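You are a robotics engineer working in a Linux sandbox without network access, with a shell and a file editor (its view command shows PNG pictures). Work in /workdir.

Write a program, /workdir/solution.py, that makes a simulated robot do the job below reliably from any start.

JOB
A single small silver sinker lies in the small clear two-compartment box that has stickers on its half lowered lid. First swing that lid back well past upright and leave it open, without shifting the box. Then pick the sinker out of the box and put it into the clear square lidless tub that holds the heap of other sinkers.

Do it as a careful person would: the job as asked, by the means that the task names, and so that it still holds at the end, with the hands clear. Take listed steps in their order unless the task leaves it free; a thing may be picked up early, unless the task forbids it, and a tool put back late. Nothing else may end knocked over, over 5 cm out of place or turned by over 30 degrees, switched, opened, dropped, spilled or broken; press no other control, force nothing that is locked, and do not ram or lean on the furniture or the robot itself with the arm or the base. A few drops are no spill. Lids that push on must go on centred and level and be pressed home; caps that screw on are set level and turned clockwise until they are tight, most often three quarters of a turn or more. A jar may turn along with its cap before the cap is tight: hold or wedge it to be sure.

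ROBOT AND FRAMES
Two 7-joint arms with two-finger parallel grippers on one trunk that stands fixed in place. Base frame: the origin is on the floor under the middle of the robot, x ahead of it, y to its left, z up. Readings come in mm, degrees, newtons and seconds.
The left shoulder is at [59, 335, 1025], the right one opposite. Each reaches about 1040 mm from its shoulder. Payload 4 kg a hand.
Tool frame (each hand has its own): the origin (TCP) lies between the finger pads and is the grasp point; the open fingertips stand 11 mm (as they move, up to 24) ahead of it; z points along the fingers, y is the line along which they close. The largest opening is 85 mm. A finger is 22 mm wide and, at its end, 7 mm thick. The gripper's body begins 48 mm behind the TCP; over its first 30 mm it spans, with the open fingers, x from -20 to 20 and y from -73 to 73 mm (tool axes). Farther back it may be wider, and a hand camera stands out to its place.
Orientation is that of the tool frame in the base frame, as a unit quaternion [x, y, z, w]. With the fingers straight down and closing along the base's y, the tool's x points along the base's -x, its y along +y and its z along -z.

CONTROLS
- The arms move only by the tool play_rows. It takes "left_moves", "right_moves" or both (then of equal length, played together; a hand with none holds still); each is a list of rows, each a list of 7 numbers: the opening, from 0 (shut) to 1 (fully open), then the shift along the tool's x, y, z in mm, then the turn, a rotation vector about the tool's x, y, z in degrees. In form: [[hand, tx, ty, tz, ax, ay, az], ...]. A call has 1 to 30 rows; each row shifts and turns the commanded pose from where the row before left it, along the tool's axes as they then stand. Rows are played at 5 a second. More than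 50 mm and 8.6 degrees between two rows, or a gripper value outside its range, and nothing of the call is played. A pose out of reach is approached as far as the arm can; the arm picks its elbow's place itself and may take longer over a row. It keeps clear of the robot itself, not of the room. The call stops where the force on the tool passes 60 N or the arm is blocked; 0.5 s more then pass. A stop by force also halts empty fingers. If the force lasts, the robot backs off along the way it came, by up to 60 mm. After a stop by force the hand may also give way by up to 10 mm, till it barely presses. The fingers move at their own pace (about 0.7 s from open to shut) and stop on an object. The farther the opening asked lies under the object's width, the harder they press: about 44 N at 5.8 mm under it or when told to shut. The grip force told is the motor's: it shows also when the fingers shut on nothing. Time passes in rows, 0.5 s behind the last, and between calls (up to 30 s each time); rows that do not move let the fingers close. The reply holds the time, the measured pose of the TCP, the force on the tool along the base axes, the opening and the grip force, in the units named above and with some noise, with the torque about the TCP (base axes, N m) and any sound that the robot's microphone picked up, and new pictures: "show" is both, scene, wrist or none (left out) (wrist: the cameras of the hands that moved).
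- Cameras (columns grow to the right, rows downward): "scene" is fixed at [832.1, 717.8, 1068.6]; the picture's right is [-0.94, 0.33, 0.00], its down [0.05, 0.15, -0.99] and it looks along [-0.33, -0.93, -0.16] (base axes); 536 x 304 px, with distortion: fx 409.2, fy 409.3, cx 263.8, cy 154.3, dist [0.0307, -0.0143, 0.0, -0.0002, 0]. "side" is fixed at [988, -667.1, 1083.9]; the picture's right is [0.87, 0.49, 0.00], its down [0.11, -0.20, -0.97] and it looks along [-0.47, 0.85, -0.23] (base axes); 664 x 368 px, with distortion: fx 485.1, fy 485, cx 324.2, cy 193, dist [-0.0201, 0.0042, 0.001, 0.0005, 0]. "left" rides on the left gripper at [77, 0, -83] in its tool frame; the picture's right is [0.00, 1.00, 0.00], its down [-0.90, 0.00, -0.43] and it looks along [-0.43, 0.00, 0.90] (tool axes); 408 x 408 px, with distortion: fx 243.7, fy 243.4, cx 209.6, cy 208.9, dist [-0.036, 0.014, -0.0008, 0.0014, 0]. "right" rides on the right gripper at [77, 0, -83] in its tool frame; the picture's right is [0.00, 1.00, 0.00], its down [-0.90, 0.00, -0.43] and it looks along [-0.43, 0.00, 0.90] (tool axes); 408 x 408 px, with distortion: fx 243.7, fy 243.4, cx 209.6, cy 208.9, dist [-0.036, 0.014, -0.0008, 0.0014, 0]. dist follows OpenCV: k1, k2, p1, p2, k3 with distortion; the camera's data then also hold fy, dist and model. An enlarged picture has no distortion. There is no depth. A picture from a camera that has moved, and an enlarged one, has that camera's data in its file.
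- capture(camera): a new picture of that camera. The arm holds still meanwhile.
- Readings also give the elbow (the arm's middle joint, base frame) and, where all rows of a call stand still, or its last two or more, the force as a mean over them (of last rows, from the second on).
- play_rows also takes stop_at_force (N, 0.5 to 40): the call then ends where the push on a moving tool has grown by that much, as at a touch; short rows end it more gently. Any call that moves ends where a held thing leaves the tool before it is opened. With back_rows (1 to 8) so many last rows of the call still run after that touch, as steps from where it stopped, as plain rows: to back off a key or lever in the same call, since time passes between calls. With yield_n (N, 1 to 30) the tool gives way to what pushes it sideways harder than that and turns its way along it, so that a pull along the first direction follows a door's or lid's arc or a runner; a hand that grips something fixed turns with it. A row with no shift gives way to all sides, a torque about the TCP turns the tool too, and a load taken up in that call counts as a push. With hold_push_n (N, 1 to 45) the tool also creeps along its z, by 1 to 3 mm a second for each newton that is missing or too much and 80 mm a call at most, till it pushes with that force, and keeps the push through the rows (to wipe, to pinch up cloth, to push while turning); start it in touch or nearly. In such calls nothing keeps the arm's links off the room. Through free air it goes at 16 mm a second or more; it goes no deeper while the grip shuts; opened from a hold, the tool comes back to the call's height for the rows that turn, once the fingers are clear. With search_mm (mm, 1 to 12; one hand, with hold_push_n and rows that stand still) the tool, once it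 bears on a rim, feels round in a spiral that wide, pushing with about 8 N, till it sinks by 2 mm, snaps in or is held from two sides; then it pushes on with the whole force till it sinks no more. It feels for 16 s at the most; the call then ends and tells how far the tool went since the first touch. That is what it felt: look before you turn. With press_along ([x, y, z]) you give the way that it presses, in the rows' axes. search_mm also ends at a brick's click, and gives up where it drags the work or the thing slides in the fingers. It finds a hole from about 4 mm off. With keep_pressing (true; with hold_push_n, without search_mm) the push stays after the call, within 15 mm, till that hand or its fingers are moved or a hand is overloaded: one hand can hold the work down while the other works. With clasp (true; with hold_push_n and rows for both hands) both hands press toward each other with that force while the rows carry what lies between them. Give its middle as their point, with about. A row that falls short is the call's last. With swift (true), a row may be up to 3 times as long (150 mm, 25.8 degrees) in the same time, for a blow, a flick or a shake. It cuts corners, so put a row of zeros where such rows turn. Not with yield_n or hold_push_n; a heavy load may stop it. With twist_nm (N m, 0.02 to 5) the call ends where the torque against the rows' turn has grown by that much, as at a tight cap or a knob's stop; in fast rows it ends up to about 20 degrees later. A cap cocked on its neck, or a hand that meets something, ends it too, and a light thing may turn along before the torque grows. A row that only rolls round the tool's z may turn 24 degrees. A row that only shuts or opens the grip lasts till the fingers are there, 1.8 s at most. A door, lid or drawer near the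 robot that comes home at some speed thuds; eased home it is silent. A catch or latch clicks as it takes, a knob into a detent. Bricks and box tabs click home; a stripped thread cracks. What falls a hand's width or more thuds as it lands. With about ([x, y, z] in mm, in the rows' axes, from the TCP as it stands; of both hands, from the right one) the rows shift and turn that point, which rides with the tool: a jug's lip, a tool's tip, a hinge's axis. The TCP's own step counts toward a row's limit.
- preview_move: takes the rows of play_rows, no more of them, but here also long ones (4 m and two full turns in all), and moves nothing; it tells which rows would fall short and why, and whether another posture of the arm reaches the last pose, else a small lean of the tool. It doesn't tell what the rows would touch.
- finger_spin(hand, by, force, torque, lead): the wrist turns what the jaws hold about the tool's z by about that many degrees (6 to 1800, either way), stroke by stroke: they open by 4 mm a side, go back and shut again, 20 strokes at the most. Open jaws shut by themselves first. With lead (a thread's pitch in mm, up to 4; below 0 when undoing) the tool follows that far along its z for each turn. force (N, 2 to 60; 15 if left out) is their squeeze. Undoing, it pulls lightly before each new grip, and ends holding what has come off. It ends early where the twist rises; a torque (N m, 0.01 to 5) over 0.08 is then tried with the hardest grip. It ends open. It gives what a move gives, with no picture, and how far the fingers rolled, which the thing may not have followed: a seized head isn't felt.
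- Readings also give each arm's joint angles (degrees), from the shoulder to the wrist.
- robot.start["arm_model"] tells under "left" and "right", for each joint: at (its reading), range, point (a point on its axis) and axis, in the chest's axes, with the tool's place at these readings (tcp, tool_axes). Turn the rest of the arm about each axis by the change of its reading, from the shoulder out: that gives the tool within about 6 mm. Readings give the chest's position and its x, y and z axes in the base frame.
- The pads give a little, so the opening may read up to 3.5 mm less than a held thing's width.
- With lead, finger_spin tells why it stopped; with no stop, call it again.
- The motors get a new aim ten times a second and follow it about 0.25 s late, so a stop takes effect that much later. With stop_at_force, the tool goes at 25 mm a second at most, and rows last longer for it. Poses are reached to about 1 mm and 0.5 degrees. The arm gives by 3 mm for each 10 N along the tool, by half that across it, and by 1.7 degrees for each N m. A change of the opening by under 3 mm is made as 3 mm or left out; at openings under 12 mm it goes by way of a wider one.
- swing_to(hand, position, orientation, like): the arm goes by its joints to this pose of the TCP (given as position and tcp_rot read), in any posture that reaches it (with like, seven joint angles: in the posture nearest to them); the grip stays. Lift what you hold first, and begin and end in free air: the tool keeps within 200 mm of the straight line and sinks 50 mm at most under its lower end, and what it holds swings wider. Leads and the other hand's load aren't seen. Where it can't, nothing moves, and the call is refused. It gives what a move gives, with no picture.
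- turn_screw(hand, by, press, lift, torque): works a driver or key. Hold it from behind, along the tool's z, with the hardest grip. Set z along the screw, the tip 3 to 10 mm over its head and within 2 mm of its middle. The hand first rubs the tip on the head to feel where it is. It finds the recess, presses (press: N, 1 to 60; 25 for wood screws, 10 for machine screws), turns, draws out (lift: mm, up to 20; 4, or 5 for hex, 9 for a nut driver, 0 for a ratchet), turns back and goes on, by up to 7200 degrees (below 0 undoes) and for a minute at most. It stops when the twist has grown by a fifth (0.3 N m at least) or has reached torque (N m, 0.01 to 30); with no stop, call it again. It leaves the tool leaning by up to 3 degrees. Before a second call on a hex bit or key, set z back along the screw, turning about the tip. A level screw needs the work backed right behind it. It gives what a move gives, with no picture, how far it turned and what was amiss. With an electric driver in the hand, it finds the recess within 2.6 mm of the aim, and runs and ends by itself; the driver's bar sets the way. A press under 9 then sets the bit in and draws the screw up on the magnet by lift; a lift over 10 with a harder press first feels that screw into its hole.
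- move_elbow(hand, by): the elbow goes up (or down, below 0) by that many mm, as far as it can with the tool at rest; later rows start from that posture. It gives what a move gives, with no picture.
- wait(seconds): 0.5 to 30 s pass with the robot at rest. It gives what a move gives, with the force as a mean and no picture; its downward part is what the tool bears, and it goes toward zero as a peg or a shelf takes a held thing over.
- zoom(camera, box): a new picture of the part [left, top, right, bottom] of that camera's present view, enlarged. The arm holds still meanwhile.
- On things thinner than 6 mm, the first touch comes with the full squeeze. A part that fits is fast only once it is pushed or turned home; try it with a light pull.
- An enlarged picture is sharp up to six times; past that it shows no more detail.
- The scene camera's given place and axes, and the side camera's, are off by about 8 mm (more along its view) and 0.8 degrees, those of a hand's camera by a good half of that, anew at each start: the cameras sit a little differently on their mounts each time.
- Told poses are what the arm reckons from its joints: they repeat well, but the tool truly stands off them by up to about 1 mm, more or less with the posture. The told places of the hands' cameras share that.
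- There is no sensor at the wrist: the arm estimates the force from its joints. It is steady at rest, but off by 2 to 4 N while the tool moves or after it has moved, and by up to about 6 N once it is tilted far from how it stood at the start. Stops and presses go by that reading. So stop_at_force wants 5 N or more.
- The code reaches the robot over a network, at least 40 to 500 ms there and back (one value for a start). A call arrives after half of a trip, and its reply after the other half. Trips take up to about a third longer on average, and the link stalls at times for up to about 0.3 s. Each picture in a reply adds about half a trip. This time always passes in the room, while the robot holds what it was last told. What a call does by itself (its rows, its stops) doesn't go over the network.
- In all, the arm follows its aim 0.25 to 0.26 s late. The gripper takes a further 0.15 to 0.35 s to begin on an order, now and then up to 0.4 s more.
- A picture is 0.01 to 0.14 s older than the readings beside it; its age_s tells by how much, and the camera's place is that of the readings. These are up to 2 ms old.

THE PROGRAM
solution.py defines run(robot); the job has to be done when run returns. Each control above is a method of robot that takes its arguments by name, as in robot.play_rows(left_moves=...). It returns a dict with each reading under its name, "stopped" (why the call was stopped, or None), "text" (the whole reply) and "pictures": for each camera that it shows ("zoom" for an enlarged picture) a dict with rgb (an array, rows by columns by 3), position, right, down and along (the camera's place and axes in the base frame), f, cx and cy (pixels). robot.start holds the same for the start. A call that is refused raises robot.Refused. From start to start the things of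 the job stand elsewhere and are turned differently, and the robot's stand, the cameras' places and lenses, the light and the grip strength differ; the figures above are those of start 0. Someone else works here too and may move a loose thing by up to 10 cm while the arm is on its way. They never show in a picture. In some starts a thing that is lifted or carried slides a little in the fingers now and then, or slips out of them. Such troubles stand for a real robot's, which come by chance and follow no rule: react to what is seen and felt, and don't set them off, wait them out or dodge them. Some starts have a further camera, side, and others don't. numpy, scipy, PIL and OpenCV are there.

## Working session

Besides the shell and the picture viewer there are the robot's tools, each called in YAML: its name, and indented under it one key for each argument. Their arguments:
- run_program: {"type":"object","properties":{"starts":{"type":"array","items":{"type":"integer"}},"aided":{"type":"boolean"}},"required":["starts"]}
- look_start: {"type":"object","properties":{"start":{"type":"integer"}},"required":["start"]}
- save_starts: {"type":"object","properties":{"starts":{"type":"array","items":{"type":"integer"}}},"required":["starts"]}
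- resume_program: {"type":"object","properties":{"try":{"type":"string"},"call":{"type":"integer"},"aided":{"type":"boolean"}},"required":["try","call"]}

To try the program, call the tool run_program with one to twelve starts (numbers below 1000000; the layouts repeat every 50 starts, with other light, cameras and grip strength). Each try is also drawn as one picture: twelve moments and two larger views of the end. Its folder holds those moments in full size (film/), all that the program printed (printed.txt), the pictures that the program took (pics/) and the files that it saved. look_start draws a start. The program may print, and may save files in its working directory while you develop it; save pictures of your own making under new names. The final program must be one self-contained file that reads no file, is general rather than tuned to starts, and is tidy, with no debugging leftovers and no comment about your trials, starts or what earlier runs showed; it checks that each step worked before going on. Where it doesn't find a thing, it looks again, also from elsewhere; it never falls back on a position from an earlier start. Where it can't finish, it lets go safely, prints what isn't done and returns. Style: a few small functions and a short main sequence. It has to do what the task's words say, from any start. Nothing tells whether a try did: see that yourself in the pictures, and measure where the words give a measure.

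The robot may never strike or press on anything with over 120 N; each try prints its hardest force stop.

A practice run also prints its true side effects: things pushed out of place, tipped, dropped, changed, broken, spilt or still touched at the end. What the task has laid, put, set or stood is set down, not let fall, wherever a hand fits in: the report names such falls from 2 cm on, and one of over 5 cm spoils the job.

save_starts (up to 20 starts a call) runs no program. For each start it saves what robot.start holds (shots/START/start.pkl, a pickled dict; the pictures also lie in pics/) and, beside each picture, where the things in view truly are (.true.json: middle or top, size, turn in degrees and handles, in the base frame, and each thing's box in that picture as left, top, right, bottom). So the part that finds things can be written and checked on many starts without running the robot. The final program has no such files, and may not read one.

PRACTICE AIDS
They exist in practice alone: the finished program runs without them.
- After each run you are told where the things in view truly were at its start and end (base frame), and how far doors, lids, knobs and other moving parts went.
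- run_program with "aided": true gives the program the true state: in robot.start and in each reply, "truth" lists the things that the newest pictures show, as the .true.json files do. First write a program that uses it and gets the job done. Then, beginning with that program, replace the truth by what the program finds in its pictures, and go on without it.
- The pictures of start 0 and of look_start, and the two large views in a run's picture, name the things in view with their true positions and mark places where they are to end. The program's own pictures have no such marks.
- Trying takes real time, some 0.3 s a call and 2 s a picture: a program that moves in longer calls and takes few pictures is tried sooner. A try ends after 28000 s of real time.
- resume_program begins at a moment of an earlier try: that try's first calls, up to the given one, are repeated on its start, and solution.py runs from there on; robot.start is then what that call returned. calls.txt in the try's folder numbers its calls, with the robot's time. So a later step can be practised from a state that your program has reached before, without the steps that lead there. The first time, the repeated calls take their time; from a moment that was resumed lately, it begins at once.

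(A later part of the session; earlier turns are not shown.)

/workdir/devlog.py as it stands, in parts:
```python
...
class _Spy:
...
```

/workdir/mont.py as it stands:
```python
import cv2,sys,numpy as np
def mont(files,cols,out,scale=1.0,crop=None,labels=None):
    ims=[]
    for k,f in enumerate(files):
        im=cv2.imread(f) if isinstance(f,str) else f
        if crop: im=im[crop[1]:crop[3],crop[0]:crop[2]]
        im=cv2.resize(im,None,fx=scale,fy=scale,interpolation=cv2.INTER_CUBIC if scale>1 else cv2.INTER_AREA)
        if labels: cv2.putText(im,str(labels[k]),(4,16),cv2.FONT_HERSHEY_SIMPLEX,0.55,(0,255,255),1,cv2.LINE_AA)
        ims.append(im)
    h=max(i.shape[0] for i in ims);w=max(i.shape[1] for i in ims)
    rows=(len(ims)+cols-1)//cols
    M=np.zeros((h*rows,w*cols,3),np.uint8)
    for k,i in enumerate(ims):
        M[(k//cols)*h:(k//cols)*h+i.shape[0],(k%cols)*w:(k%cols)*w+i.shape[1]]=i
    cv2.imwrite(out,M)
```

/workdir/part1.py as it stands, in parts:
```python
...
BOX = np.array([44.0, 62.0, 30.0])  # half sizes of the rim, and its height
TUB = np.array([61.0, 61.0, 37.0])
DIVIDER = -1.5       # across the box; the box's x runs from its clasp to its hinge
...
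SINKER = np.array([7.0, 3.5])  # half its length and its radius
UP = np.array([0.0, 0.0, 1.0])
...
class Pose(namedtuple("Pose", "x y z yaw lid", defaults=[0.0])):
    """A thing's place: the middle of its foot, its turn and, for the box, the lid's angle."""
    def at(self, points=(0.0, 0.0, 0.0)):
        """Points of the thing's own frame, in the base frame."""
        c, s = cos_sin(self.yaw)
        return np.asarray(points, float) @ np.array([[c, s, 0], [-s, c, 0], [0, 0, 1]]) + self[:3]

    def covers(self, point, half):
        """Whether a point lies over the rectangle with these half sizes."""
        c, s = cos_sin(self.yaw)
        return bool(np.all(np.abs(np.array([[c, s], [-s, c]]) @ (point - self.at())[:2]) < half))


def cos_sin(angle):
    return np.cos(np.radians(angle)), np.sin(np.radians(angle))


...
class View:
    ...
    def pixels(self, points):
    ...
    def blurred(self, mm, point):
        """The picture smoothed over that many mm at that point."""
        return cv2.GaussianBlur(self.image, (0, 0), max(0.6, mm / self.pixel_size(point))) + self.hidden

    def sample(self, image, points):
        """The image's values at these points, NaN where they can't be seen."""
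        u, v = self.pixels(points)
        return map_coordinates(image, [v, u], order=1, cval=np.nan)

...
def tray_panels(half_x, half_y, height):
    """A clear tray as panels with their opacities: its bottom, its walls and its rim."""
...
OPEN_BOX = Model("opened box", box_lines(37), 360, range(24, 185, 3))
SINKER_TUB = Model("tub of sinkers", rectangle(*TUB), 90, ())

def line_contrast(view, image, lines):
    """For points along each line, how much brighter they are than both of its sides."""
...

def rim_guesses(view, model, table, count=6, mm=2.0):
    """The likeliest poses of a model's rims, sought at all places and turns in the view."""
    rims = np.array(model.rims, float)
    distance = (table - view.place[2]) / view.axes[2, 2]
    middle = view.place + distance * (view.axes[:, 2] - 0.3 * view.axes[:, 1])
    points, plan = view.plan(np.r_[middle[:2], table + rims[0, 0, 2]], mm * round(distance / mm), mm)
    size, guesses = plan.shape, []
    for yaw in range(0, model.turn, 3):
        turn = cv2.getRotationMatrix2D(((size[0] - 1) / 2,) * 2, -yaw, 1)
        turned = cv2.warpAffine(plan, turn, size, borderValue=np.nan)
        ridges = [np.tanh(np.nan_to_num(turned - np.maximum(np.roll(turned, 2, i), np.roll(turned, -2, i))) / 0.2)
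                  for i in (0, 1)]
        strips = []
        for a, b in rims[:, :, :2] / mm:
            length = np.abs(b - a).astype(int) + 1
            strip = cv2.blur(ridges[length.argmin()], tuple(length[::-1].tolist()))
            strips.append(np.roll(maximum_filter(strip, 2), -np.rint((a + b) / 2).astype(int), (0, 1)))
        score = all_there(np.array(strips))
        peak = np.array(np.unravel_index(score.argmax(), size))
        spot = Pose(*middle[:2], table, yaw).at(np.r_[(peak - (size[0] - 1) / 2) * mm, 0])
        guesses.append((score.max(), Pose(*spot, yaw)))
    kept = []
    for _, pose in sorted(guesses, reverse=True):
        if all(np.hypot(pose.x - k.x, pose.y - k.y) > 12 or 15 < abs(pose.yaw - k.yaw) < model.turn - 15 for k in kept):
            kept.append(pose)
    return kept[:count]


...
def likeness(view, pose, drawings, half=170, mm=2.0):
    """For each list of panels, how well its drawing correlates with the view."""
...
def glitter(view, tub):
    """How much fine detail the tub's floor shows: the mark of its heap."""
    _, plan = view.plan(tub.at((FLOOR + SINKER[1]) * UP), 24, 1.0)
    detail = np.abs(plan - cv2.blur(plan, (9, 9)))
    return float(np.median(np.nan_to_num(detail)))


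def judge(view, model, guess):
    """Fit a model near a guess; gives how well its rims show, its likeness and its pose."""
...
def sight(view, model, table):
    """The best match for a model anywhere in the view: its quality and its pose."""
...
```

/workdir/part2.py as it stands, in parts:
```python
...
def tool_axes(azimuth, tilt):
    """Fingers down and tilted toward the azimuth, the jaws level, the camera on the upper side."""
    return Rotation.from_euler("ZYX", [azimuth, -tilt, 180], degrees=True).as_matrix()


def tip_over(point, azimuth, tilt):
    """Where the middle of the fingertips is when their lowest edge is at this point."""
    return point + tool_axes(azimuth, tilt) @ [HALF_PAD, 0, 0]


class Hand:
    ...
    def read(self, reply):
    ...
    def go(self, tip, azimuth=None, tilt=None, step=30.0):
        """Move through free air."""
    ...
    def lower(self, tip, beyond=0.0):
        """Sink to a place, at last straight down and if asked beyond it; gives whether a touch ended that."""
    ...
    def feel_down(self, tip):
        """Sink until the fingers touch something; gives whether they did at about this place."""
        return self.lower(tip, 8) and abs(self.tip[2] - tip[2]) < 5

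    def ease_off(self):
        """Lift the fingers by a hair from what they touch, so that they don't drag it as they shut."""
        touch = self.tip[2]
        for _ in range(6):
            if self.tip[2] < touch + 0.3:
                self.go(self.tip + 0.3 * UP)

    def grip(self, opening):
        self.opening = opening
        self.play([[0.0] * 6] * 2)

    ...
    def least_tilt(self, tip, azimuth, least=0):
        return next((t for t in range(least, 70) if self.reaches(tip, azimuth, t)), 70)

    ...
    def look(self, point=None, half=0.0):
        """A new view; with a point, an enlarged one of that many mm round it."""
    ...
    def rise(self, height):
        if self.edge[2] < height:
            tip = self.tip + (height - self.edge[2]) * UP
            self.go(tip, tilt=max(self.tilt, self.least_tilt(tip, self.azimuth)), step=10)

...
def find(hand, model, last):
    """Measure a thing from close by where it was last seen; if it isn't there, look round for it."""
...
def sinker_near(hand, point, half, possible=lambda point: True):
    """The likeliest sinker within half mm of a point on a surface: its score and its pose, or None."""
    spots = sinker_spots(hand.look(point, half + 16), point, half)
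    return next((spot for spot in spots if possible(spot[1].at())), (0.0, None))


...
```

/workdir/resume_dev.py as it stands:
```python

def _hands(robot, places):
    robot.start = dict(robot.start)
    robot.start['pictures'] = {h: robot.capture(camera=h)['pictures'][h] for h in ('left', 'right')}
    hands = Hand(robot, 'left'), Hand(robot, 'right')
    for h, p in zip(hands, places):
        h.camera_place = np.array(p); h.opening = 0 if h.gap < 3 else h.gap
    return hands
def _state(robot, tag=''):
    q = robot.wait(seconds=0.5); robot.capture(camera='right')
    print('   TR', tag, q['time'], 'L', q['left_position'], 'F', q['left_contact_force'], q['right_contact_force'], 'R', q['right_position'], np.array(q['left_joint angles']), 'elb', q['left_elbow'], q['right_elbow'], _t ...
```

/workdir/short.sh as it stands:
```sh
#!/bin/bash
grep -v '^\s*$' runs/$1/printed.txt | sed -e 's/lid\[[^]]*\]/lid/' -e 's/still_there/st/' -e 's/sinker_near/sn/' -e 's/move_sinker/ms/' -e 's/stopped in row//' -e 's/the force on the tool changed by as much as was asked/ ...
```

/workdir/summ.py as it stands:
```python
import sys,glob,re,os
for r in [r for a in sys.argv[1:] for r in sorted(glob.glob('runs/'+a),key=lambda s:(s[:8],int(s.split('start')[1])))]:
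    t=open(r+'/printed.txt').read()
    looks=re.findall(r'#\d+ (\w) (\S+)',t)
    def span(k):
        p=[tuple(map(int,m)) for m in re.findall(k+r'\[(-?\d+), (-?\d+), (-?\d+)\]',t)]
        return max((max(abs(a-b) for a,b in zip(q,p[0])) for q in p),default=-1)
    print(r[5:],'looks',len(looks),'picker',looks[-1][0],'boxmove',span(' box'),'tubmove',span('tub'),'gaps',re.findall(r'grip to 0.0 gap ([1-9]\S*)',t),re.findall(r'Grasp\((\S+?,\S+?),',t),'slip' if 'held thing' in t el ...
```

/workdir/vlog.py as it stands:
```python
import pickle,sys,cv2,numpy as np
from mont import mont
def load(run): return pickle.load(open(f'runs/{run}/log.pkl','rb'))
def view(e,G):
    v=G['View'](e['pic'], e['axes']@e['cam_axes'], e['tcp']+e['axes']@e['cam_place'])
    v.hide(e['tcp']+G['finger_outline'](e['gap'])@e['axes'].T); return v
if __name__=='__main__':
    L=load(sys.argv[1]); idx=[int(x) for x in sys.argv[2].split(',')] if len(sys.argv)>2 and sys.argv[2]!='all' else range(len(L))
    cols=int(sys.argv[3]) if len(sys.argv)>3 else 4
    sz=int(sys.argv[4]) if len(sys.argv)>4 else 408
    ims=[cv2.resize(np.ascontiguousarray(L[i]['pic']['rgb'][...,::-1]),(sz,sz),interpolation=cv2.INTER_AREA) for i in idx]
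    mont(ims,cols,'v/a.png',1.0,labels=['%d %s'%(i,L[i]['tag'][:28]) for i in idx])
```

```bash
cd /workdir; python summ.py '014*'; grep -h -e '^joints' -e swung -e REFUSED runs/014*/printed.txt; ./short.sh 014_start132 | tail -42
```

```text
014_start83 looks 14 picker r boxmove -1 tubmove -1 gaps ['7.0'] ['90,1']  ['Done']
014_start101 looks 14 picker r boxmove -1 tubmove -1 gaps ['7.2'] ['80,14']  ['Done']
014_start109 looks 19 picker l boxmove -1 tubmove -1 gaps ['7.3'] ['-80,28', '-70,25']  ['Done']
014_start122 looks 14 picker l boxmove -1 tubmove -1 gaps ['7.8'] ['-80,8']  ['Done']
014_start132 looks 24 picker l boxmove -1 tubmove -1 gaps [] []  ['Not done: the tub of sinkers was not found again']
014_start133 looks 14 picker r boxmove -1 tubmove -1 gaps ['7.3'] ['80,1']  ['Done']
      swung [-33.9  27.9 -86.2 108.8  65.7  59.2 -77.1] [213.0, 445.9, 1399.9]
      swung [-33.7  27.6 -85.7 108.9  65.6  58.8 -77.4] [210.9, -444.1, 1401.0]
joints left [ -71.7   27.9 -109.5   83.7   53.2   35.2  -92. ] [-19.3  70.2 -62.4 125.1 123.3  67.9 -51.1]
joints right [ -69.8   18.8 -109.2   17.6   12.4   29.7  -77.8] [ 22.   83.8 -41.5 112.7  96.9  85.3 142.4]
      swung [-34.1  28.3 -86.6 109.1  66.2  59.3 -77.9] [214.0, 448.0, 1397.9]
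      swung [-33.8  27.8 -85.9 109.   65.8  59.  -77.8] [212.0, -445.0, 1400.1]
joints left [-34.8  -1.5 -94.2  13.5  -2.6  39.2 -77.9] [ 24.3  90.2 -23.1 113.8  73.7  80.8  62.7]
joints right [ -69.4   27.8 -109.7   23.4   21.7   44.3  -82.5] [ 19.6  84.3 -49.7 112.4 105.2  82.9 145.4]
      swung [-33.6  27.8 -85.8 108.6  65.4  59.1 -77.2] [213.1, 445.1, 1400.1]
      swung [-34.1  28.2 -86.5 108.8  65.7  59.2 -77.1] [214.0, -447.9, 1398.9]
joints left [ -75.9   27.8 -103.2   20.2   45.7   41.5  -77.2] [ 12.1  87.8 -60.6 112.3  77.5  89.3  52.3]
joints right [ -69.8   19.7 -109.6   45.7   13.5   42.9  -90.1] [ 13.6  78.2 -43.3 113.  108.   81.3 141.5]
      swung [-33.9  27.9 -86.1 109.   65.8  58.9 -77.6] [211.9, 445.9, 1400.0]
      swung [-33.9  28.  -86.1 108.7  65.6  59.  -77.3] [212.9, -445.9, 1399.0]
joints left [ -79.2   22.9 -100.6   22.3   38.9   41.3  -77.6] [ 22.1  89.8 -57.2 112.9  79.   80.4  16. ]
joints right [ -70.    17.1 -109.8   45.6    9.9   43.8  -92. ] [ 14.2  78.3 -36.3 112.7 107.6  90.  145.1]
      swung [-34.   28.2 -86.5 108.8  65.9  59.3 -77.4] [214.0, 447.9, 1399.0]
      swung [-34.   27.8 -86.  109.   65.6  58.6 -77.6] [211.9, -445.9, 1400.0]
joints left [ -71.6   28.2 -109.4   78.    53.    36.9 -100.4] [ -5.6  68.4 -56.5 119.8 118.7  67.5 -50.6]
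joints right [ -76.1   19.9 -103.1   20.3   19.2   29.7  -77.6] [ 18.6  80.9 -54.4 120.   93.8  93.  141.1]
      swung [-34.2  28.1 -86.4 109.   65.9  59.  -77.7] [212.9, 448.1, 1399.1]
      swung [-33.5  27.8 -85.9 108.9  65.8  59.3 -77.7] [213.1, -445.0, 1400.0]
joints left [ -71.1   28.1 -109.4   78.1   53.3   38.   -99.4] [ -5.6  68.5 -57.3 119.6 118.6  68.6 -51. ]
joints right [ -76.8   27.6 -103.8   21.    24.9   29.5  -77.7] [ 18.4  81.  -53.1 122.5  94.3  92.9 142.4]
      grip to 0.0 gap 0.0 edge [ 468.3 -335.5 1021.1]
  #5 r st<swing_lid<open_lid t=78.4 edge [630.4  48.9 912.2] az 20 tilt 35 gap 0.0 | 
      judge (0.79, 0.72, [749.4 119.5 760.4  -0.1 159. ])
  #6 l find<ms<run t=90.0 edge [646.5 -17.2 892.9] az -31 tilt 25 gap 0.0 | 
      sight tub of (0.31, [716.1 -54.4 756.   55.7   0. ])
  #7 l find<ms<run t=93.3 edge [649.1 -18.3 885.8] az -31 tilt 25 gap 0.0 | 
      sight tub of (0.31, [715.8 -54.2 756.6  55.7   0. ])
  #8 l find<ms<run t=96.5 edge [649.8 -18.  887.5] az -31 tilt 25 gap 0.0 | 
      sight tub of (0.32, [715.9 -54.1 756.7  55.8   0. ])
  #9 l find<ms<run t=100.7 edge [ 624.    -2.9 1029.7] az -31 tilt 25 gap 0.0 | 
      sight tub of (0.64, [713.  -52.8 761.   55.7   0. ])
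  #10 l find<ms<run t=105.1 edge [646.6 -16.6 891. ] az -31 tilt 25 gap 0.0 | 
      sight tub of (0.31, [716.1 -54.3 756.2  55.8   0. ])
  #11 l find<ms<run t=108.4 edge [649.7 -18.3 886.9] az -31 tilt 25 gap 0.0 | 
      sight tub of (0.31, [716.  -54.4 756.4  55.8   0. ])
  #12 l find<ms<run t=112.9 edge [ 508.5    5.2 1030.3] az -36 tilt 25 gap 0.0 | 
      sight tub of (0.62, [712.6 -52.9 760.6  55.8   0. ])
  #13 l find<ms<run t=117.5 edge [646.4 -16.4 891. ] az -31 tilt 25 gap 0.0 | 
      sight tub of (0.31, [716.1 -54.3 756.5  55.6   0. ])
  #14 l find<ms<run t=120.8 edge [649.4 -18.2 887.2] az -31 tilt 25 gap 0.0 | 
      sight tub of (0.31, [715.9 -54.3 756.5  55.7   0. ])
  #15 l find<ms<run t=125.4 edge [ 615.9  129.4 1029.7] az -20 tilt 25 gap 0.0 | 
      sight tub of (0.69, [711.9 -51.  762.5  55.8   0. ])
  #16 l find<ms<run t=130.2 edge [645.7 -14.3 892.5] az -30 tilt 25 gap 0.0 | 
      sight tub of (0.28, [716.4 -54.6 755.8  55.8   0. ])
  #17 l find<ms<run t=133.7 edge [649.9 -18.1 886.8] az -30 tilt 25 gap 0.0 | 
      sight tub of (0.31, [716.2 -54.1 756.7  55.5   0. ])
  #18 l find<ms<run t=138.3 edge [ 631.4 -141.  1029.3] az -40 tilt 25 gap 0.0 | 
      sight tub of (0.66, [713.7 -53.6 762.1  55.5   0. ])
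  #19 l find<ms<run t=143.0 edge [648.  -17.7 892.9] az -31 tilt 25 gap 0.0 | 
      sight tub of (0.31, [716.2 -54.4 756.4  55.7   0. ])
  #20 l find<ms<run t=146.3 edge [649.8 -17.4 886.6] az -31 tilt 25 gap 0.0 | 
      sight tub of (0.31, [716.  -54.2 756.5  55.7   0. ])
  #21 l find<ms<run t=150.5 edge [ 739.4  -10.3 1030.5] az -27 tilt 25 gap 0.0 | 
      sight tub of (0.17, [1000.  -114.4  759.5    1.7    0. ])
  #22 l find<ms<run t=155.6 edge [903.9 -71.1 857.8] az -25 tilt 45 gap 0.0 | 
      sight tub of (0.22, [1003.  -157.3  757.1    2.4    0. ])
  #23 l find<ms<run t=158.9 edge [ 905.8 -109.3  852.1] az -28 tilt 47 gap 0.0 | 
      sight tub of (0.22, [1000.6 -113.9  756.5    1.7    0. ])
Not done: the tub of sinkers was not found again
joints left [ -79.2   22.9 -100.6   22.3   38.9   41.3  -77.6] [ 22.1  89.8 -57.2 112.9  79.   80.4  16. ]
joints right [ -70.    17.1 -109.8   45.6    9.9   43.8  -92. ] [ 14.2  78.3 -36.3 112.7 107.6  90.  145.1]
```

```bash
cd /workdir; ./short.sh 014_start109 | tail -52
```

```text
      judge (0.70, 0.72, [798.2 119.7 758.   -0.2  45. ])
      stop:  13 (left hand): touch; the  48.5
      feel_down True off [-0.1  0.8 -0.1] at [754.6 156.4 788.8]
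      grip to 0.0 gap 0.0 edge [ 469.2 -335.3 1021. ]
  #5 r st<swing_lid<open_lid t=73.6 edge [680.6  47.2 912.9] az 20 tilt 35 gap 0.0 | 
      judge (0.82, 0.71, [800.2 117.6 759.2  -1.1 162. ])
  #6 l find<ms<run t=84.7 edge [668.4 -39.5 884.1] az -32 tilt 25 gap 0.0 | 
      sight tub of (0.53, [730.7 -80.4 759.2  43.3   0. ])
  #7 l find<ms<run t=88.5 edge [729.3 144.  882.6] az -16 tilt 25 gap 0.0 | 
      sight opened (0.75, [798.6 120.7 759.2  -0.8 165. ])
  #8 l sn<find_sinker<ms t=92.7 edge [723.9 146.4 876.4] az -16 tilt 25 gap 0.0 | 
      sinker_spots ((0.54, [798.1  88.2 762.2  90.    0. ]))
      plan_grasp Grasp(-80,28,17.3,[ 1.5 -8.5  5.2])
      grip to 17.3 gap 16.8 edge [723.6 147.6 876.4]
  #9 l sn<pick t=99.2 edge [797.5  88.6 809.7] az -80 tilt 28 gap 16.8 | 
      sinker_spots ((0.59, [800.1  88.2 762.2  90.    0. ]))
  #10 l sn<pick t=103.0 edge [799.9  89.  770.1] az -80 tilt 28 gap 16.8 | 
      sinker_spots ((0.68, [799.6  88.7 762.2  90.    0. ]))
      stop:  11 (left hand): touch; the  106.2
      feel_down True off [ 0.2  0.1 -0.1] at [799.5  89.7 762.1]
      ease_off [799.2  90.  762.8]
      grip to 0.0 gap 0.0 edge [799.2  90.1 762.9]
      grip to 17.3 gap 16.8 edge [799.3  90.1 762.9]
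      pick False
  #11 l find<ms<run t=120.1 edge [669.9 -36.3 882.3] az -32 tilt 25 gap 16.8 | 
      sight tub of (0.56, [730.6 -80.2 759.1  43.5   0. ])
  #12 l find<ms<run t=123.9 edge [727.1 146.6 883.2] az -16 tilt 25 gap 16.8 | 
      sight opened (0.73, [803.6 113.6 759.5   2.8 165. ])
  #13 l sn<find_sinker<ms t=128.0 edge [728.8 140.9 877.3] az -16 tilt 25 gap 16.8 | 
      sinker_spots ((0.50, [813.1  79.6 762.5  90.    0. ]))
      plan_grasp Grasp(-70,25,18.1,[ 5.3 -7.2  4.6])
      grip to 18.1 gap 16.8 edge [728.8 140.9 877.4]
  #14 l sn<pick t=133.1 edge [814.5  81.6 810.4] az -70 tilt 25 gap 16.8 | 
      sinker_spots ((0.55, [814.6  79.1 762.5  90.    0. ]))
  #15 l sn<pick t=136.9 edge [817.2  81.3 771.4] az -70 tilt 25 gap 16.8 | 
      sinker_spots ((0.38, [815.1  80.1 762.5 100.    0. ]))
      stop:  11 (left hand): touch; the  140.0
      feel_down True off [-0.1  0.3 -1. ] at [816.8  82.5 761.6]
      ease_off [816.5  81.8 762.5]
      grip to 0.0 gap 7.3 edge [816.5  82.4 762.3]
      pick True
  #16 l st<deliver<ms t=150.2 edge [730.8 -80.6 805.2] az -32 tilt 20 gap 7.3 | 
      judge (0.37, 0.65, [730.9 -80.  760.8  43.2   0. ])
  #17 l st<deliver<ms t=153.6 edge [731.2 -79.5 772.1] az -32 tilt 20 gap 7.3 | 
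      judge (0.35, 0.65, [730.7 -80.1 760.3  43.2   0. ])
      grip to 20.0 gap 19.9 edge [731.2 -79.6 772.5]
      grip to 0.0 gap 0.0 edge [731.  -80.1 849.4]
  #18 l find<check_end<run t=162.4 edge [728.1 144.2 882.9] az -16 tilt 25 gap 0.0 | 
      sight opened (0.73, [804.  112.5 759.5   3.1 165. ])
Done: the lid is open and the sinker is in the tub.
joints left [-34.8  -1.5 -94.2  13.5  -2.6  39.2 -77.9] [ 24.3  90.2 -23.1 113.8  73.7  80.8  62.7]
joints right [ -69.4   27.8 -109.7   23.4   21.7   44.3  -82.5] [ 19.6  84.3 -49.7 112.4 105.2  82.9 145.4]
```

```bash
cd /workdir; cat > t_ov.py <<'E'
import sys
exec(open('part1.py').read())
from vlog import *
np.set_printoptions(suppress=True,precision=2,linewidth=200)
L=load(sys.argv[1]); ims=[]
for i in map(int,sys.argv[2].split(',')):
    e=L[i]; v=view(e,globals()); im=cv2.resize(np.ascontiguousarray(e['pic']['rgb'][...,::-1]),None,fx=3,fy=3,interpolation=cv2.INTER_CUBIC)
    im=np.clip((im/255.)**0.7*255,0,255).astype('uint8'); ims.append(im[150:850,260:960].copy())
    for g in rim_guesses(v,SINKER_TUB,760.)[:3]:
        r,l,p=judge(v,SINKER_TUB,g); print(i,np.array(g),'%.2f %.2f'%(r,l),np.array(p),glitter(v,p))
    q,p=sight(v,SINKER_TUB,760.)
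    for pose,col in ((p,(0,0,255)),(Pose(*map(float,sys.argv[3].split(','))),(0,255,0))):
        for a,b in pose.at(SINKER_TUB.rims):
            for u,w in zip(*v.pixels(np.linspace(a,b,10))): cv2.circle(im,(int((u+.5)*3),int((w+.5)*3)),2,col,-1)
        print(np.nan_to_num(line_contrast(v,v.blurred(0.7,pose.at()),pose.at(SINKER_TUB.rims))).mean(1),likeness(v,pose,[tray_panels(*TUB)]))
    ims.append(im[150:850,260:960])
mont(ims,2,'v/a.png',1.0)
E
python t_ov.py 014_start132 6 714,-53,760,56
```

```text
6 [713.97 -50.   760.    57.     0.  ] 0.76 0.72 [712.9  -52.59 760.76  55.81   0.  ] 0.048590660095214844
6 [765.4 115.8 760.    0.    0. ] 0.26 0.35 [766.75 117.74 757.62   0.54   0.  ] 0.03341102600097656
6 [717.18 117.32 760.    87.     0.  ] 0.21 0.38 [717.76 118.38 756.53  87.94   0.  ] 0.04219675064086914
[0.91 0.88 0.85 0.36] [0.7154499292373657]
[ 0.96  0.85  0.93 -0.16] [0.6907785534858704]
```

View /workdir/v/a.png

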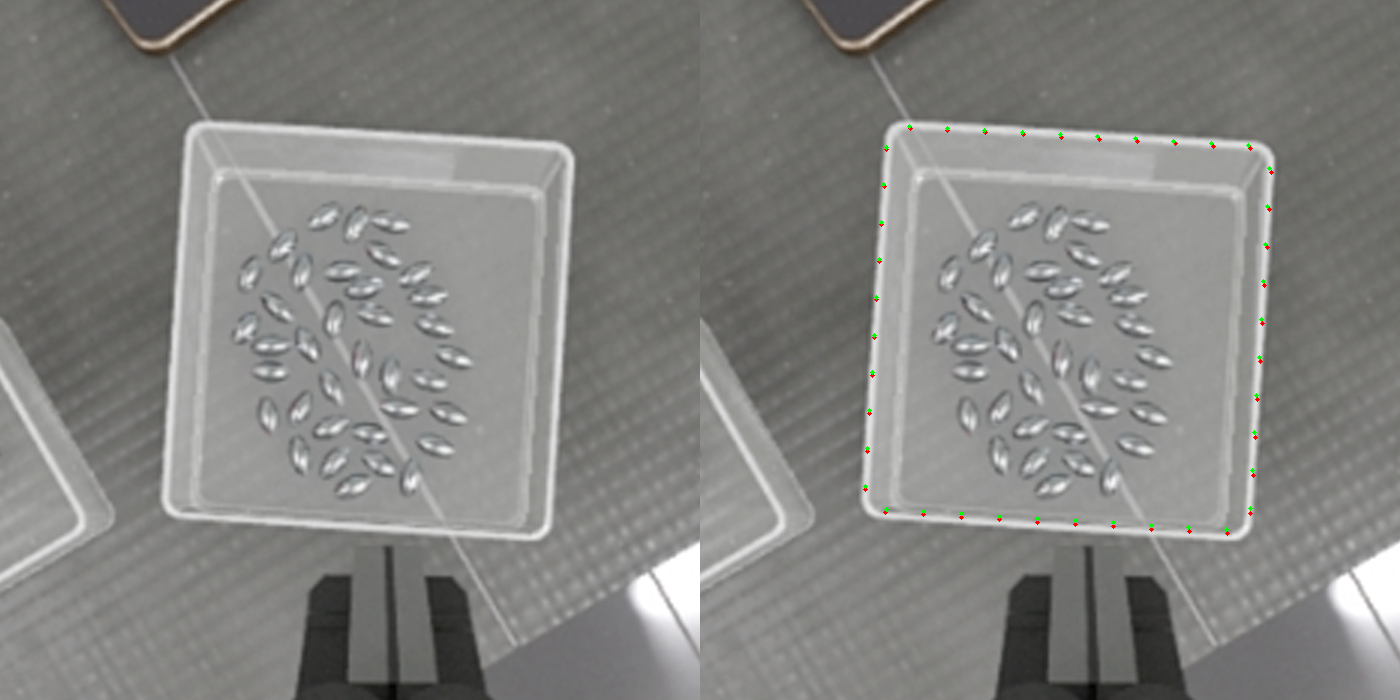

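```bash
cd /workdir; ./short.sh 014_start132 | head -12; cat > t_ov2.py <<'E'
import sys
exec(open('part1.py').read())
from vlog import *
np.set_printoptions(suppress=True,precision=2,linewidth=200)
L=load('014_start132'); v=view(L[6],globals())
for z in (756,758,760,762,764,766):
    g=rim_guesses(v,SINKER_TUB,z)[0]
    r,l,p=judge(v,SINKER_TUB,g); print(z,np.array(g),'%.2f %.2f'%(r,l),np.array(p),np.nan_to_num(line_contrast(v,v.blurred(0.7,p.at()),p.at(SINKER_TUB.rims))).mean(1))
# true rim offsets
p=Pose(713,-52.6,760.7,55.8)
img=v.blurred(0.3,p.at())
for name,f in (('-x',lambda d,t:(-d,t,37)),('+x',lambda d,t:(d,t,37)),('-y',lambda d,t:(t,-d,37)),('+y',lambda d,t:(t,d,37))):
    print(name,np.array([np.nanmean(v.sample(img,p.at([f(d,t) for t in np.linspace(-45,45,30)]))) for d in np.arange(55,68,1.)]))
E
python t_ov2.py; grep -h -A8 '"sinker tub"' shots/[0-3]/pics/*right*.true.json | tr -d ' \n' | cut -c1-900
```

```text
      swung [-33.9  27.9 -86.1 109.   65.8  58.9 -77.6] [211.9, 445.9, 1400.0]
  #0 l survey<run<run t=13.6 edge [ 530.9  180.  1023.3] az 0 tilt 35 gap 85.1 | 
      true_mount ([ 73.2  -2.6 -85.7], 0.76)
      sight box wi (0.75, [748.1 120.  760.4  -0.3  45. ])
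      sight tub of (0.63, [710.6 -51.5 761.   55.4   0. ])
      swung [-33.9  28.  -86.1 108.7  65.6  59.  -77.3] [212.9, -445.9, 1399.0]
  #1 r survey<run<run t=30.7 edge [ 531.3 -179.8 1023.4] az 0 tilt 35 gap 85.1 | 
      true_mount ([ 79.2  -1.3 -82.3], 0.76)
      sight box wi (0.28, [749.7 120.9 757.8  -0.3  45. ])
      sight tub of (0.65, [712.3 -53.4 761.6  56.1   0. ])
      grip to 0.0 gap 0.0 edge [ 530.9  180.1 1023.4]
  #2 l find<hold_box<open_lid t=41.5 edge [675.1 140.4 890.6] az -17 tilt 25 gap 0.0 | 
756 [713.9  -52.28 756.    57.     0.  ] 0.46 0.67 [716.13 -54.44 755.72  55.73   0.  ] [ 0.92  0.89  0.91 -0.08]
758 [713.39 -51.98 758.    57.     0.  ] 0.76 0.72 [712.91 -52.6  760.73  55.82   0.  ] [0.91 0.88 0.85 0.36]
760 [713.97 -50.   760.    57.     0.  ] 0.76 0.72 [712.9  -52.59 760.76  55.81   0.  ] [0.91 0.88 0.85 0.36]
762 [712.38 -51.38 762.    57.     0.  ] 0.46 0.68 [715.82 -54.22 756.5   55.51   0.  ] [ 0.94  0.91  0.91 -0.13]
764 [711.87 -51.09 764.    57.     0.  ] 0.76 0.71 [712.9  -52.59 760.86  55.81   0.  ] [0.9  0.87 0.86 0.36]
766 [711.36 -50.79 766.    57.     0.  ] 0.46 0.68 [715.8  -54.23 756.35  55.58   0.  ] [ 0.94  0.91  0.92 -0.15]
-x [4.81 4.79 4.81 4.9  5.06 5.25 5.19 4.81 4.51 4.46 4.46 4.46 4.47]
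+x [5.01 5.02 5.02 5.04 5.13 5.27 5.22 4.83 4.46 4.38 4.39 4.39 4.39]
-y [5.   5.01 5.   4.98 4.99 5.06 5.21 5.27 5.04 4.62 4.43 4.43 4.44]
+y [4.89 4.89 4.9  4.93 4.92 4.94 5.11 5.23 5.03 4.71 4.6  4.61 4.62]
{"time_s":0.0,"things":[{"name":"labelledsortingboxlid","centre":[767.0,70.0,826.0],"handles":[[732.0,70.0,857.0]],"moves":"turns","axis":[0.0,1.0,0.0],"pivot":[796.0,70.0,790.0],"now":44.9,"shut_open":[0.0,182.0],"box":[283,320,308,329]},{"name":"sinkertub","centre":[698.0,-131.0,778.0],"size":[123.0,126.0,37.0],"yaw":-149.0,"tilt":0,"foot_top_z":[760.0,797.0],"box":[173,243,260,319]},{"name":"sinker","centre":[658.0,-116.0,767.0],"size":[14.0,7.0,7.0],"yaw":-166.0,"tilt":0,"foot_top_z":[763.0,770.0]},{"name":"sinker","centre":[661.0,-128.0,767.0],"size":[14.0,7.0,7.0],"yaw":12.0,"tilt":0,"foot_top_z":[763.0,770.0]},{"name":"sinker","centre":[659.0,-101.0,767.0],"size":[14.0,7.0,7.0],"yaw":-67.0,"tilt":0,"foot_top_z":[763.0,770.0],"box":[229,260,236,265]},{"name":"sinker","centre":[671.0,-145.0,767.0],"size":[14.0,7.0,7.0],"yaw":-167.0,"tilt":0,"foot_top_z":[763.0,770.0]},{"name":"sinke
```

```bash
cd /workdir; cat t_sight.py; nproc; sed -i 's/^TUB = np.array(\[61.0, 61.0, 37.0\])/TUB = np.array([60.5, 62.0, 37.0])/; s/rectangle(\*TUB), 90, ())/rectangle(*TUB), 180, ())/; s/def rim_guesses(view, model, table, count=6/def rim_guesses(view, model, table, count=8/' part1.py; python t_ov2.py | head -6
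```

```text
import sys,glob,os,numpy as np
exec(open('part1.py').read()); exec(open('part2.py').read())
from vlog import *
from multiprocessing import Pool
cv2.setNumThreads(1)
np.set_printoptions(suppress=True,precision=1,linewidth=200)
def truth(L,i,m):
    T=L[i]['truth']
    if m is SINKER_TUB:
        if 'tub' in T: return Pose(*T['tub']['centre'][:2],760,T['tub']['yaw'])
    elif 'box' in T: return Pose(*T['box']['centre'][:2],760,T['box']['yaw']+90,T['lid']['now'] if 'lid' in T else 0)
    elif 'lid' in T:
        a=T['lid']['now']; c=T['lid']['centre']; return Pose(c[0]-(18 if a<90 else 91),c[1],760,0,a)
def one(run):
    L=load(run); out=[]; opened=False
    for i,e in enumerate(L):
        t=e['tag']
        if 'swing' in t: opened=True
        if 'survey' in t: e['cam_place']=[x for x in L if x['side']==e['side']][-1]['cam_place']
        B=OPEN_BOX if opened else HALF_SHUT_BOX
        if t.startswith(('survey','find')):
            v=view(e,globals())
            for m in (B,SINKER_TUB):
                q,p=sight(v,m,760); T=truth(L,i,m)
                if T is None: out.append((run,i,t[:14],m.name[:6],'absent',q,None)); continue
                u,w=v.pixels(T.at([(a,b,30) for a in (-50,50) for b in (-60,60)])); inview=(u.min()>0)&(u.max()<408)&(w.min()>0)&(w.max()<280)
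                d=np.array(p)-np.array(T); d[3]=(d[3]+m.turn/2)%m.turn-m.turn/2
                ok=np.hypot(*d[:2])<8 and abs(d[3])<5
                out.append((run,i,t[:14],m.name[:6],('ok' if ok else 'wrong')+('' if inview else '-part'),q,d))
    return out
if __name__=='__main__':
    runs=[os.path.basename(r) for a in sys.argv[1:] for r in sorted(glob.glob('runs/'+a))]
    R=sum(Pool(2).map(one,runs),[])
    for name in ('box wi','opened','tub of'):
      for k in ('ok','ok-part','wrong','wrong-part','absent'):
        r=[x for x in R if x[3]==name and x[4]==k]
        if not r: continue
        q=np.array([x[5] for x in r]); print(name,k,len(r),'q min %.2f p10 %.2f med %.2f max %.2f'%(q.min(),np.percentile(q,10),np.median(q),q.max()), ('err rms %s max %s'%(np.sqrt(np.mean([x[6]**2 for x in r],0)),np.abs([x[6] for x in r]).max(0)) if k[:2]=='ok' else ''))
    for x in R:
        if x[4]=='wrong' or (x[4]=='ok' and x[5]<0.42) or (x[4][:2]!='ok' and x[5]>0.28): print(x[:5],round(x[5],2),x[6])
2
756 [712.22 -51.19 756.    57.     0.  ] 0.83 0.75 [713.19 -52.82 759.59  56.12   0.  ] [0.97 0.91 0.93 0.44]
758 [711.71 -50.89 758.    57.     0.  ] 0.82 0.75 [713.31 -52.89 759.52  55.9    0.  ] [0.97 0.92 0.93 0.43]
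760 [713.97 -50.   760.    57.     0.  ] 0.83 0.73 [713.35 -52.73 759.74  56.     0.  ] [0.97 0.92 0.93 0.43]
762 [712.38 -51.38 762.    57.     0.  ] 0.81 0.70 [712.91 -52.52 760.49  55.82   0.  ] [0.97 0.93 0.93 0.4 ]
764 [711.87 -51.09 764.    57.     0.  ] 0.81 0.70 [712.87 -52.52 760.6   55.81   0.  ] [0.97 0.93 0.93 0.4 ]
766 [711.2  -50.94 766.    54.     0.  ] 0.81 0.69 [712.85 -52.54 760.84  55.81   0.  ] [0.96 0.93 0.93 0.4 ]
```

```bash
cd /workdir; sed -i 's/q,p=sight(v,m,760); T/q,p=sight(v,m,760+np.random.uniform(-4,4)); T/' t_sight.py; (time python t_sight.py '010*' '011*' '009*') > v/sight.txt 2>&1 &
cd /workdir; python vlog.py 014_start109 8,9,10,13,14,15 3 500
```

```text
(no output)
```

View /workdir/v/a.png

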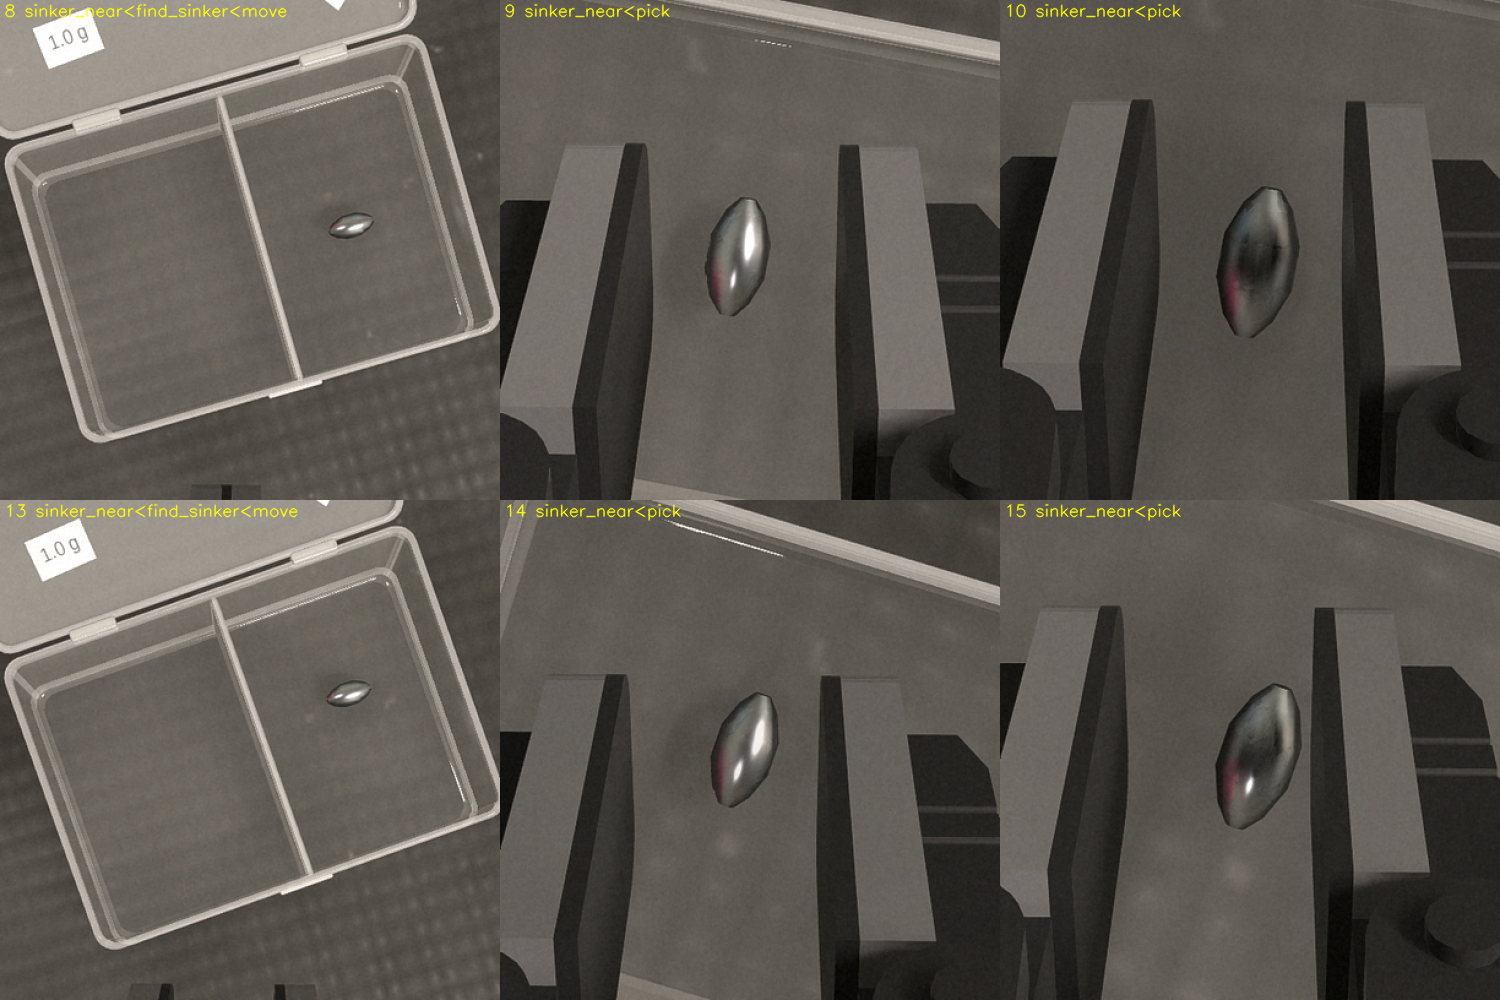

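```bash
cd /workdir; grep -n 'capture' runs/014_start133/calls.txt | sed -n 5,9p;  grep -n 'capture' runs/014_start109/calls.txt | sed -n 5,9p; grep -h true_mount runs/014_start133/printed.txt runs/014_start109/printed.txt
cat > exp_dev.py <<'E'

import builtins as _b
_out = []
def print(*a, **k): pass
def _truth(robot, hand):
    robot.capture(camera=hand.name); return dict(_T)
def trial(robot, hand, G, skew, tilt, lead, ease, squeeze):
    T = G['T']; s = T['sinker']; sinker = Pose(*s['centre'][:2], 763., s['yaw'])
    b = G['box']
    az = (sinker.yaw - hand.side * -1 * skew - (-hand.side * 45) + 90) % 180 - 90 + (-hand.side * 45)
    tilt = max(tilt, hand.least_tilt(sinker.at(50 * UP), az))
    sk = cos_sin(sinker.yaw - az)
    opening = 2 * np.hypot(SINKER[0] * sk[1], SINKER[1] * sk[0]) + (10 if skew < 60 else 7)
    offset = tip_over(np.r_[-lead * np.array(cos_sin(az)), 0], az, tilt)
    hand.grip(opening)
    hand.go(sinker.at(45 * UP) + offset, az, tilt)
    t1 = hand.lower(sinker.at(8 * UP) + offset)
    _, seen = sinker_near(hand, sinker.at(), 5)
    if t1 or not seen:
        _b.print('X skip', t1, seen, az, tilt); hand.rise(806); G['T'] = _truth(robot, hand); return
    T0 = dict(_T)
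    fd = hand.feel_down(seen.at() + offset); touch = hand.edge.copy()
    if ease: hand.ease_off()
    e = hand.edge.copy(); fwd = np.array(cos_sin(az))
    hand.grip(squeeze); g1 = hand.gap
    held = g1 > max(5, squeeze + 0.8)
    if not held: hand.grip(opening)
    hand.rise(806)
    if held:
        hand.go(hand.tip + [-30, 0, 0], step=15); hand.go(hand.tip + [30, 0, 0], step=15)
    hand.read(robot.wait(seconds=1.0)); g2 = hand.gap
    T = _truth(robot, hand); s = T['sinker']
    loc = hand.axes.T @ (np.array(s['centre']) - hand.tip)
    held2 = s['centre'][2] > 790
    db = np.array(T['lid']['centre']) - G['lid'] if 'lid' in T else None
    msg = 'X %s az %4.0f skew %3.0f tilt %2.0f lead %4.1f(%4.1f) touch %.1f up %.1f sq %.0f gap %.1f %.1f' % ('OK  ' if held2 else 'DROP' if held else 'MISS', az, (az - sinker.yaw + 90) % 180 - 90, tilt, lead, (seen.at() - e)[:2] @ fwd, touch[2], e[2] - touch[2], squeeze, g1, g2)
    if held2: msg += ' inpad x %.1f z %.1f skew %.0f' % (loc[0] + 11, -loc[2], (az - s['yaw'] + 90) % 180 - 90)
    # box now
    hand.go(hand.tip + 60 * UP, tilt=max(hand.tilt, hand.least_tilt(hand.tip + 60 * UP, hand.azimuth)))
    _, like, now = judge(hand.look(), OPEN_BOX, b); T = dict(_T)
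    msg += ' boxmove %s' % (np.array(now) - np.array(b))[[0, 1, 3]]
    G['box'] = b = now
    _b.print(msg)
    if held2:
        az2 = hand.azimuth + (90 + b.yaw - T['sinker']['yaw'] + 90) % 180 - 90
        goal = b.at([0, -31, 0]); goal[2] = 766.5
        t2 = max(tilt, hand.least_tilt(goal + 50 * UP, az2))
        tip = goal - tool_axes(az2, t2) @ loc
        hand.go(tip + 45 * UP, az2, t2)
        hand.feel_down(tip); hand.ease_off(); hand.grip(hand.gap + 6); hand.rise(806)
        T = _truth(robot, hand)
    G['T'] = T
def run(robot):
    robot = _Spy(robot)
    hand = _hands(robot, PLACES)[WHICH]
    box = find(hand, OPEN_BOX, BOX0)
    G = dict(box=box, T=dict(_T), lid=np.array(_T['lid']['centre']))
    hand.go(box.at([0, -31, 110]), -hand.side * 70, 30); G['box'] = judge(hand.look(), OPEN_BOX, box)[2]
    for p in PLAN:
        s = G['T']['sinker']['centre']
        if not G['box'].covers(np.array(s) - G['box'].at([0, -31, 0]) + G['box'].at(), [26, 18]): _b.print('X at wall', s, G['box']); break
        try: trial(robot, hand, G, *p)
        except Failed as e: _b.print('X failed', e); break
    _b.print(' ' * 3000)
E
```

```text
17:17 49.3 s capture
28:28 76.4 s capture
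34:34 87.2 s capture
37:37 92.4 s capture
56:56 122.2 s capture
17:17 45.1 s capture
28:28 73.8 s capture
34:34 84.8 s capture
37:37 88.6 s capture
59:59 120.2 s capture
      true_mount ([ 76.1   2.9 -82.2], 0.81)
      true_mount ([ 73.4  -1.6 -85.4], 0.79)
      true_mount ([ 76.8   5.5 -91.4], 0.77)
      true_mount ([ 74.7  -3.9 -78. ], 0.74)
```

```bash
cd /workdir; cat > tmp_dev.py <<'E'
PLACES = [[76.8, 5.5, -91.4], [74.7, -3.9, -78.]]; WHICH = 0; BOX0 = Pose(798.6, 120.7, 759.2, -0.8, 160)
PLAN = [(10, 28, l, e, 0) for l in (1, -1, 0, 2, -2, 3) for e in (1, 0)] + [(40, 0, l, 1, 0) for l in (2, 0, 4)] + [(25, 0, l, 1, 0) for l in (1, 0, 2)] + [(90, 0, l, 1, 0) for l in (3, 5, 1)]
E
cat part1.py part2.py devlog.py resume_dev.py exp_dev.py tmp_dev.py > solution.py; cat v/sight.txt
```

```text
(no output)
```

resume_program:
  try: "014_start109"
  call: 37
  aided: true

```text
start 109: the program ran to its end; ended at 192 s after 72 calls; force stops 0; side effects: none; picture: runs/015_start109/film.png
truly, at the start (base frame, mm): labelled sorting box lid middle [817.0, 120.0, 826.0], turned to 44.9 degrees (shut 0.0, open 182.0); spare sinker middle [800.0, 87.0, 767.0], turned -90.0 degrees; sinker tub middle [732.0, -82.0, 778.0], turned 134.0 degrees; sinker middle [696.0, -109.0, 767.0], turned 123.0 degrees; sinker middle [706.0, -117.0, 767.0], turned -156.0 degrees; sinker middle [712.0, -127.0, 767.0], turned 173.0 degrees; sinker middle [706.0, -103.0, 767.0], turned -76.0 degrees; sinker middle [702.0, -89.0, 767.0], turned -13.0 degrees; sinker middle [704.0, -81.0, 767.0], turned -33.0 degrees; sinker middle [721.0, -108.0, 767.0], turned 146.0 degrees; sinker middle [730.0, -129.0, 767.0], turned 6.0 degrees; sinker middle [719.0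, -98.0, 767.0], turned -29.0 degrees; sinker middle [732.0, -118.0, 767.0], turned 30.0 degrees; sinker middle [710.0, -72.0, 767.0], turned -61.0 degrees; sinker middle [723.0, -88.0, 767.0], turned 119.0 degrees; sinker middle [746.0, -130.0, 767.0], turned 22.0 degrees
truly, at the end (base frame, mm): labelled sorting box lid middle [892.0, 128.0, 801.0], turned to 159.7 degrees (shut 0.0, open 182.0); sinker tub middle [732.0, -82.0, 778.0], turned 134.0 degrees; labelled sorting box middle [801.0, 127.0, 775.0], turned -89.0 degrees; sinker middle [753.0, -37.0, 767.0], turned -144.0 degrees; sinker middle [770.0, -49.0, 767.0], turned 163.0 degrees; sinker middle [758.0, -48.0, 767.0], turned -74.0 degrees; sinker middle [738.0, -40.0, 767.0], turned 117.0 degrees; sinker middle [769.0, -60.0, 767.0], turned 7.0 degrees; sinker middle [752.0, -59.0, 767.0], turned -52.0 degrees; sinker middle [727.0, -45.0, 767.0], turned -65.0 degrees; sinker middle [776.0, -70.0, 767.0], turned 59.0 degrees; sinker middle [739.0, -58.0, 767.0], turned 130.0 degrees; sinker middle [761.0, -70.0, 767.0], turned 162.0 degrees; sinker middle [724.0, -58.0, 767.0], turned -58.0 degrees; sinker middle [765.0, -82.0, 767.0], turned -159.0 degrees; sinker middle [733.0, -69.0, 767.0], turned -135.0 degrees
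truly, parts that move: labelled sorting box lid turns from 0 (shut) to 182 (open) degrees: 44.9 at the start, 44.8 to 159.7 on the way, 159.7 at the end
```

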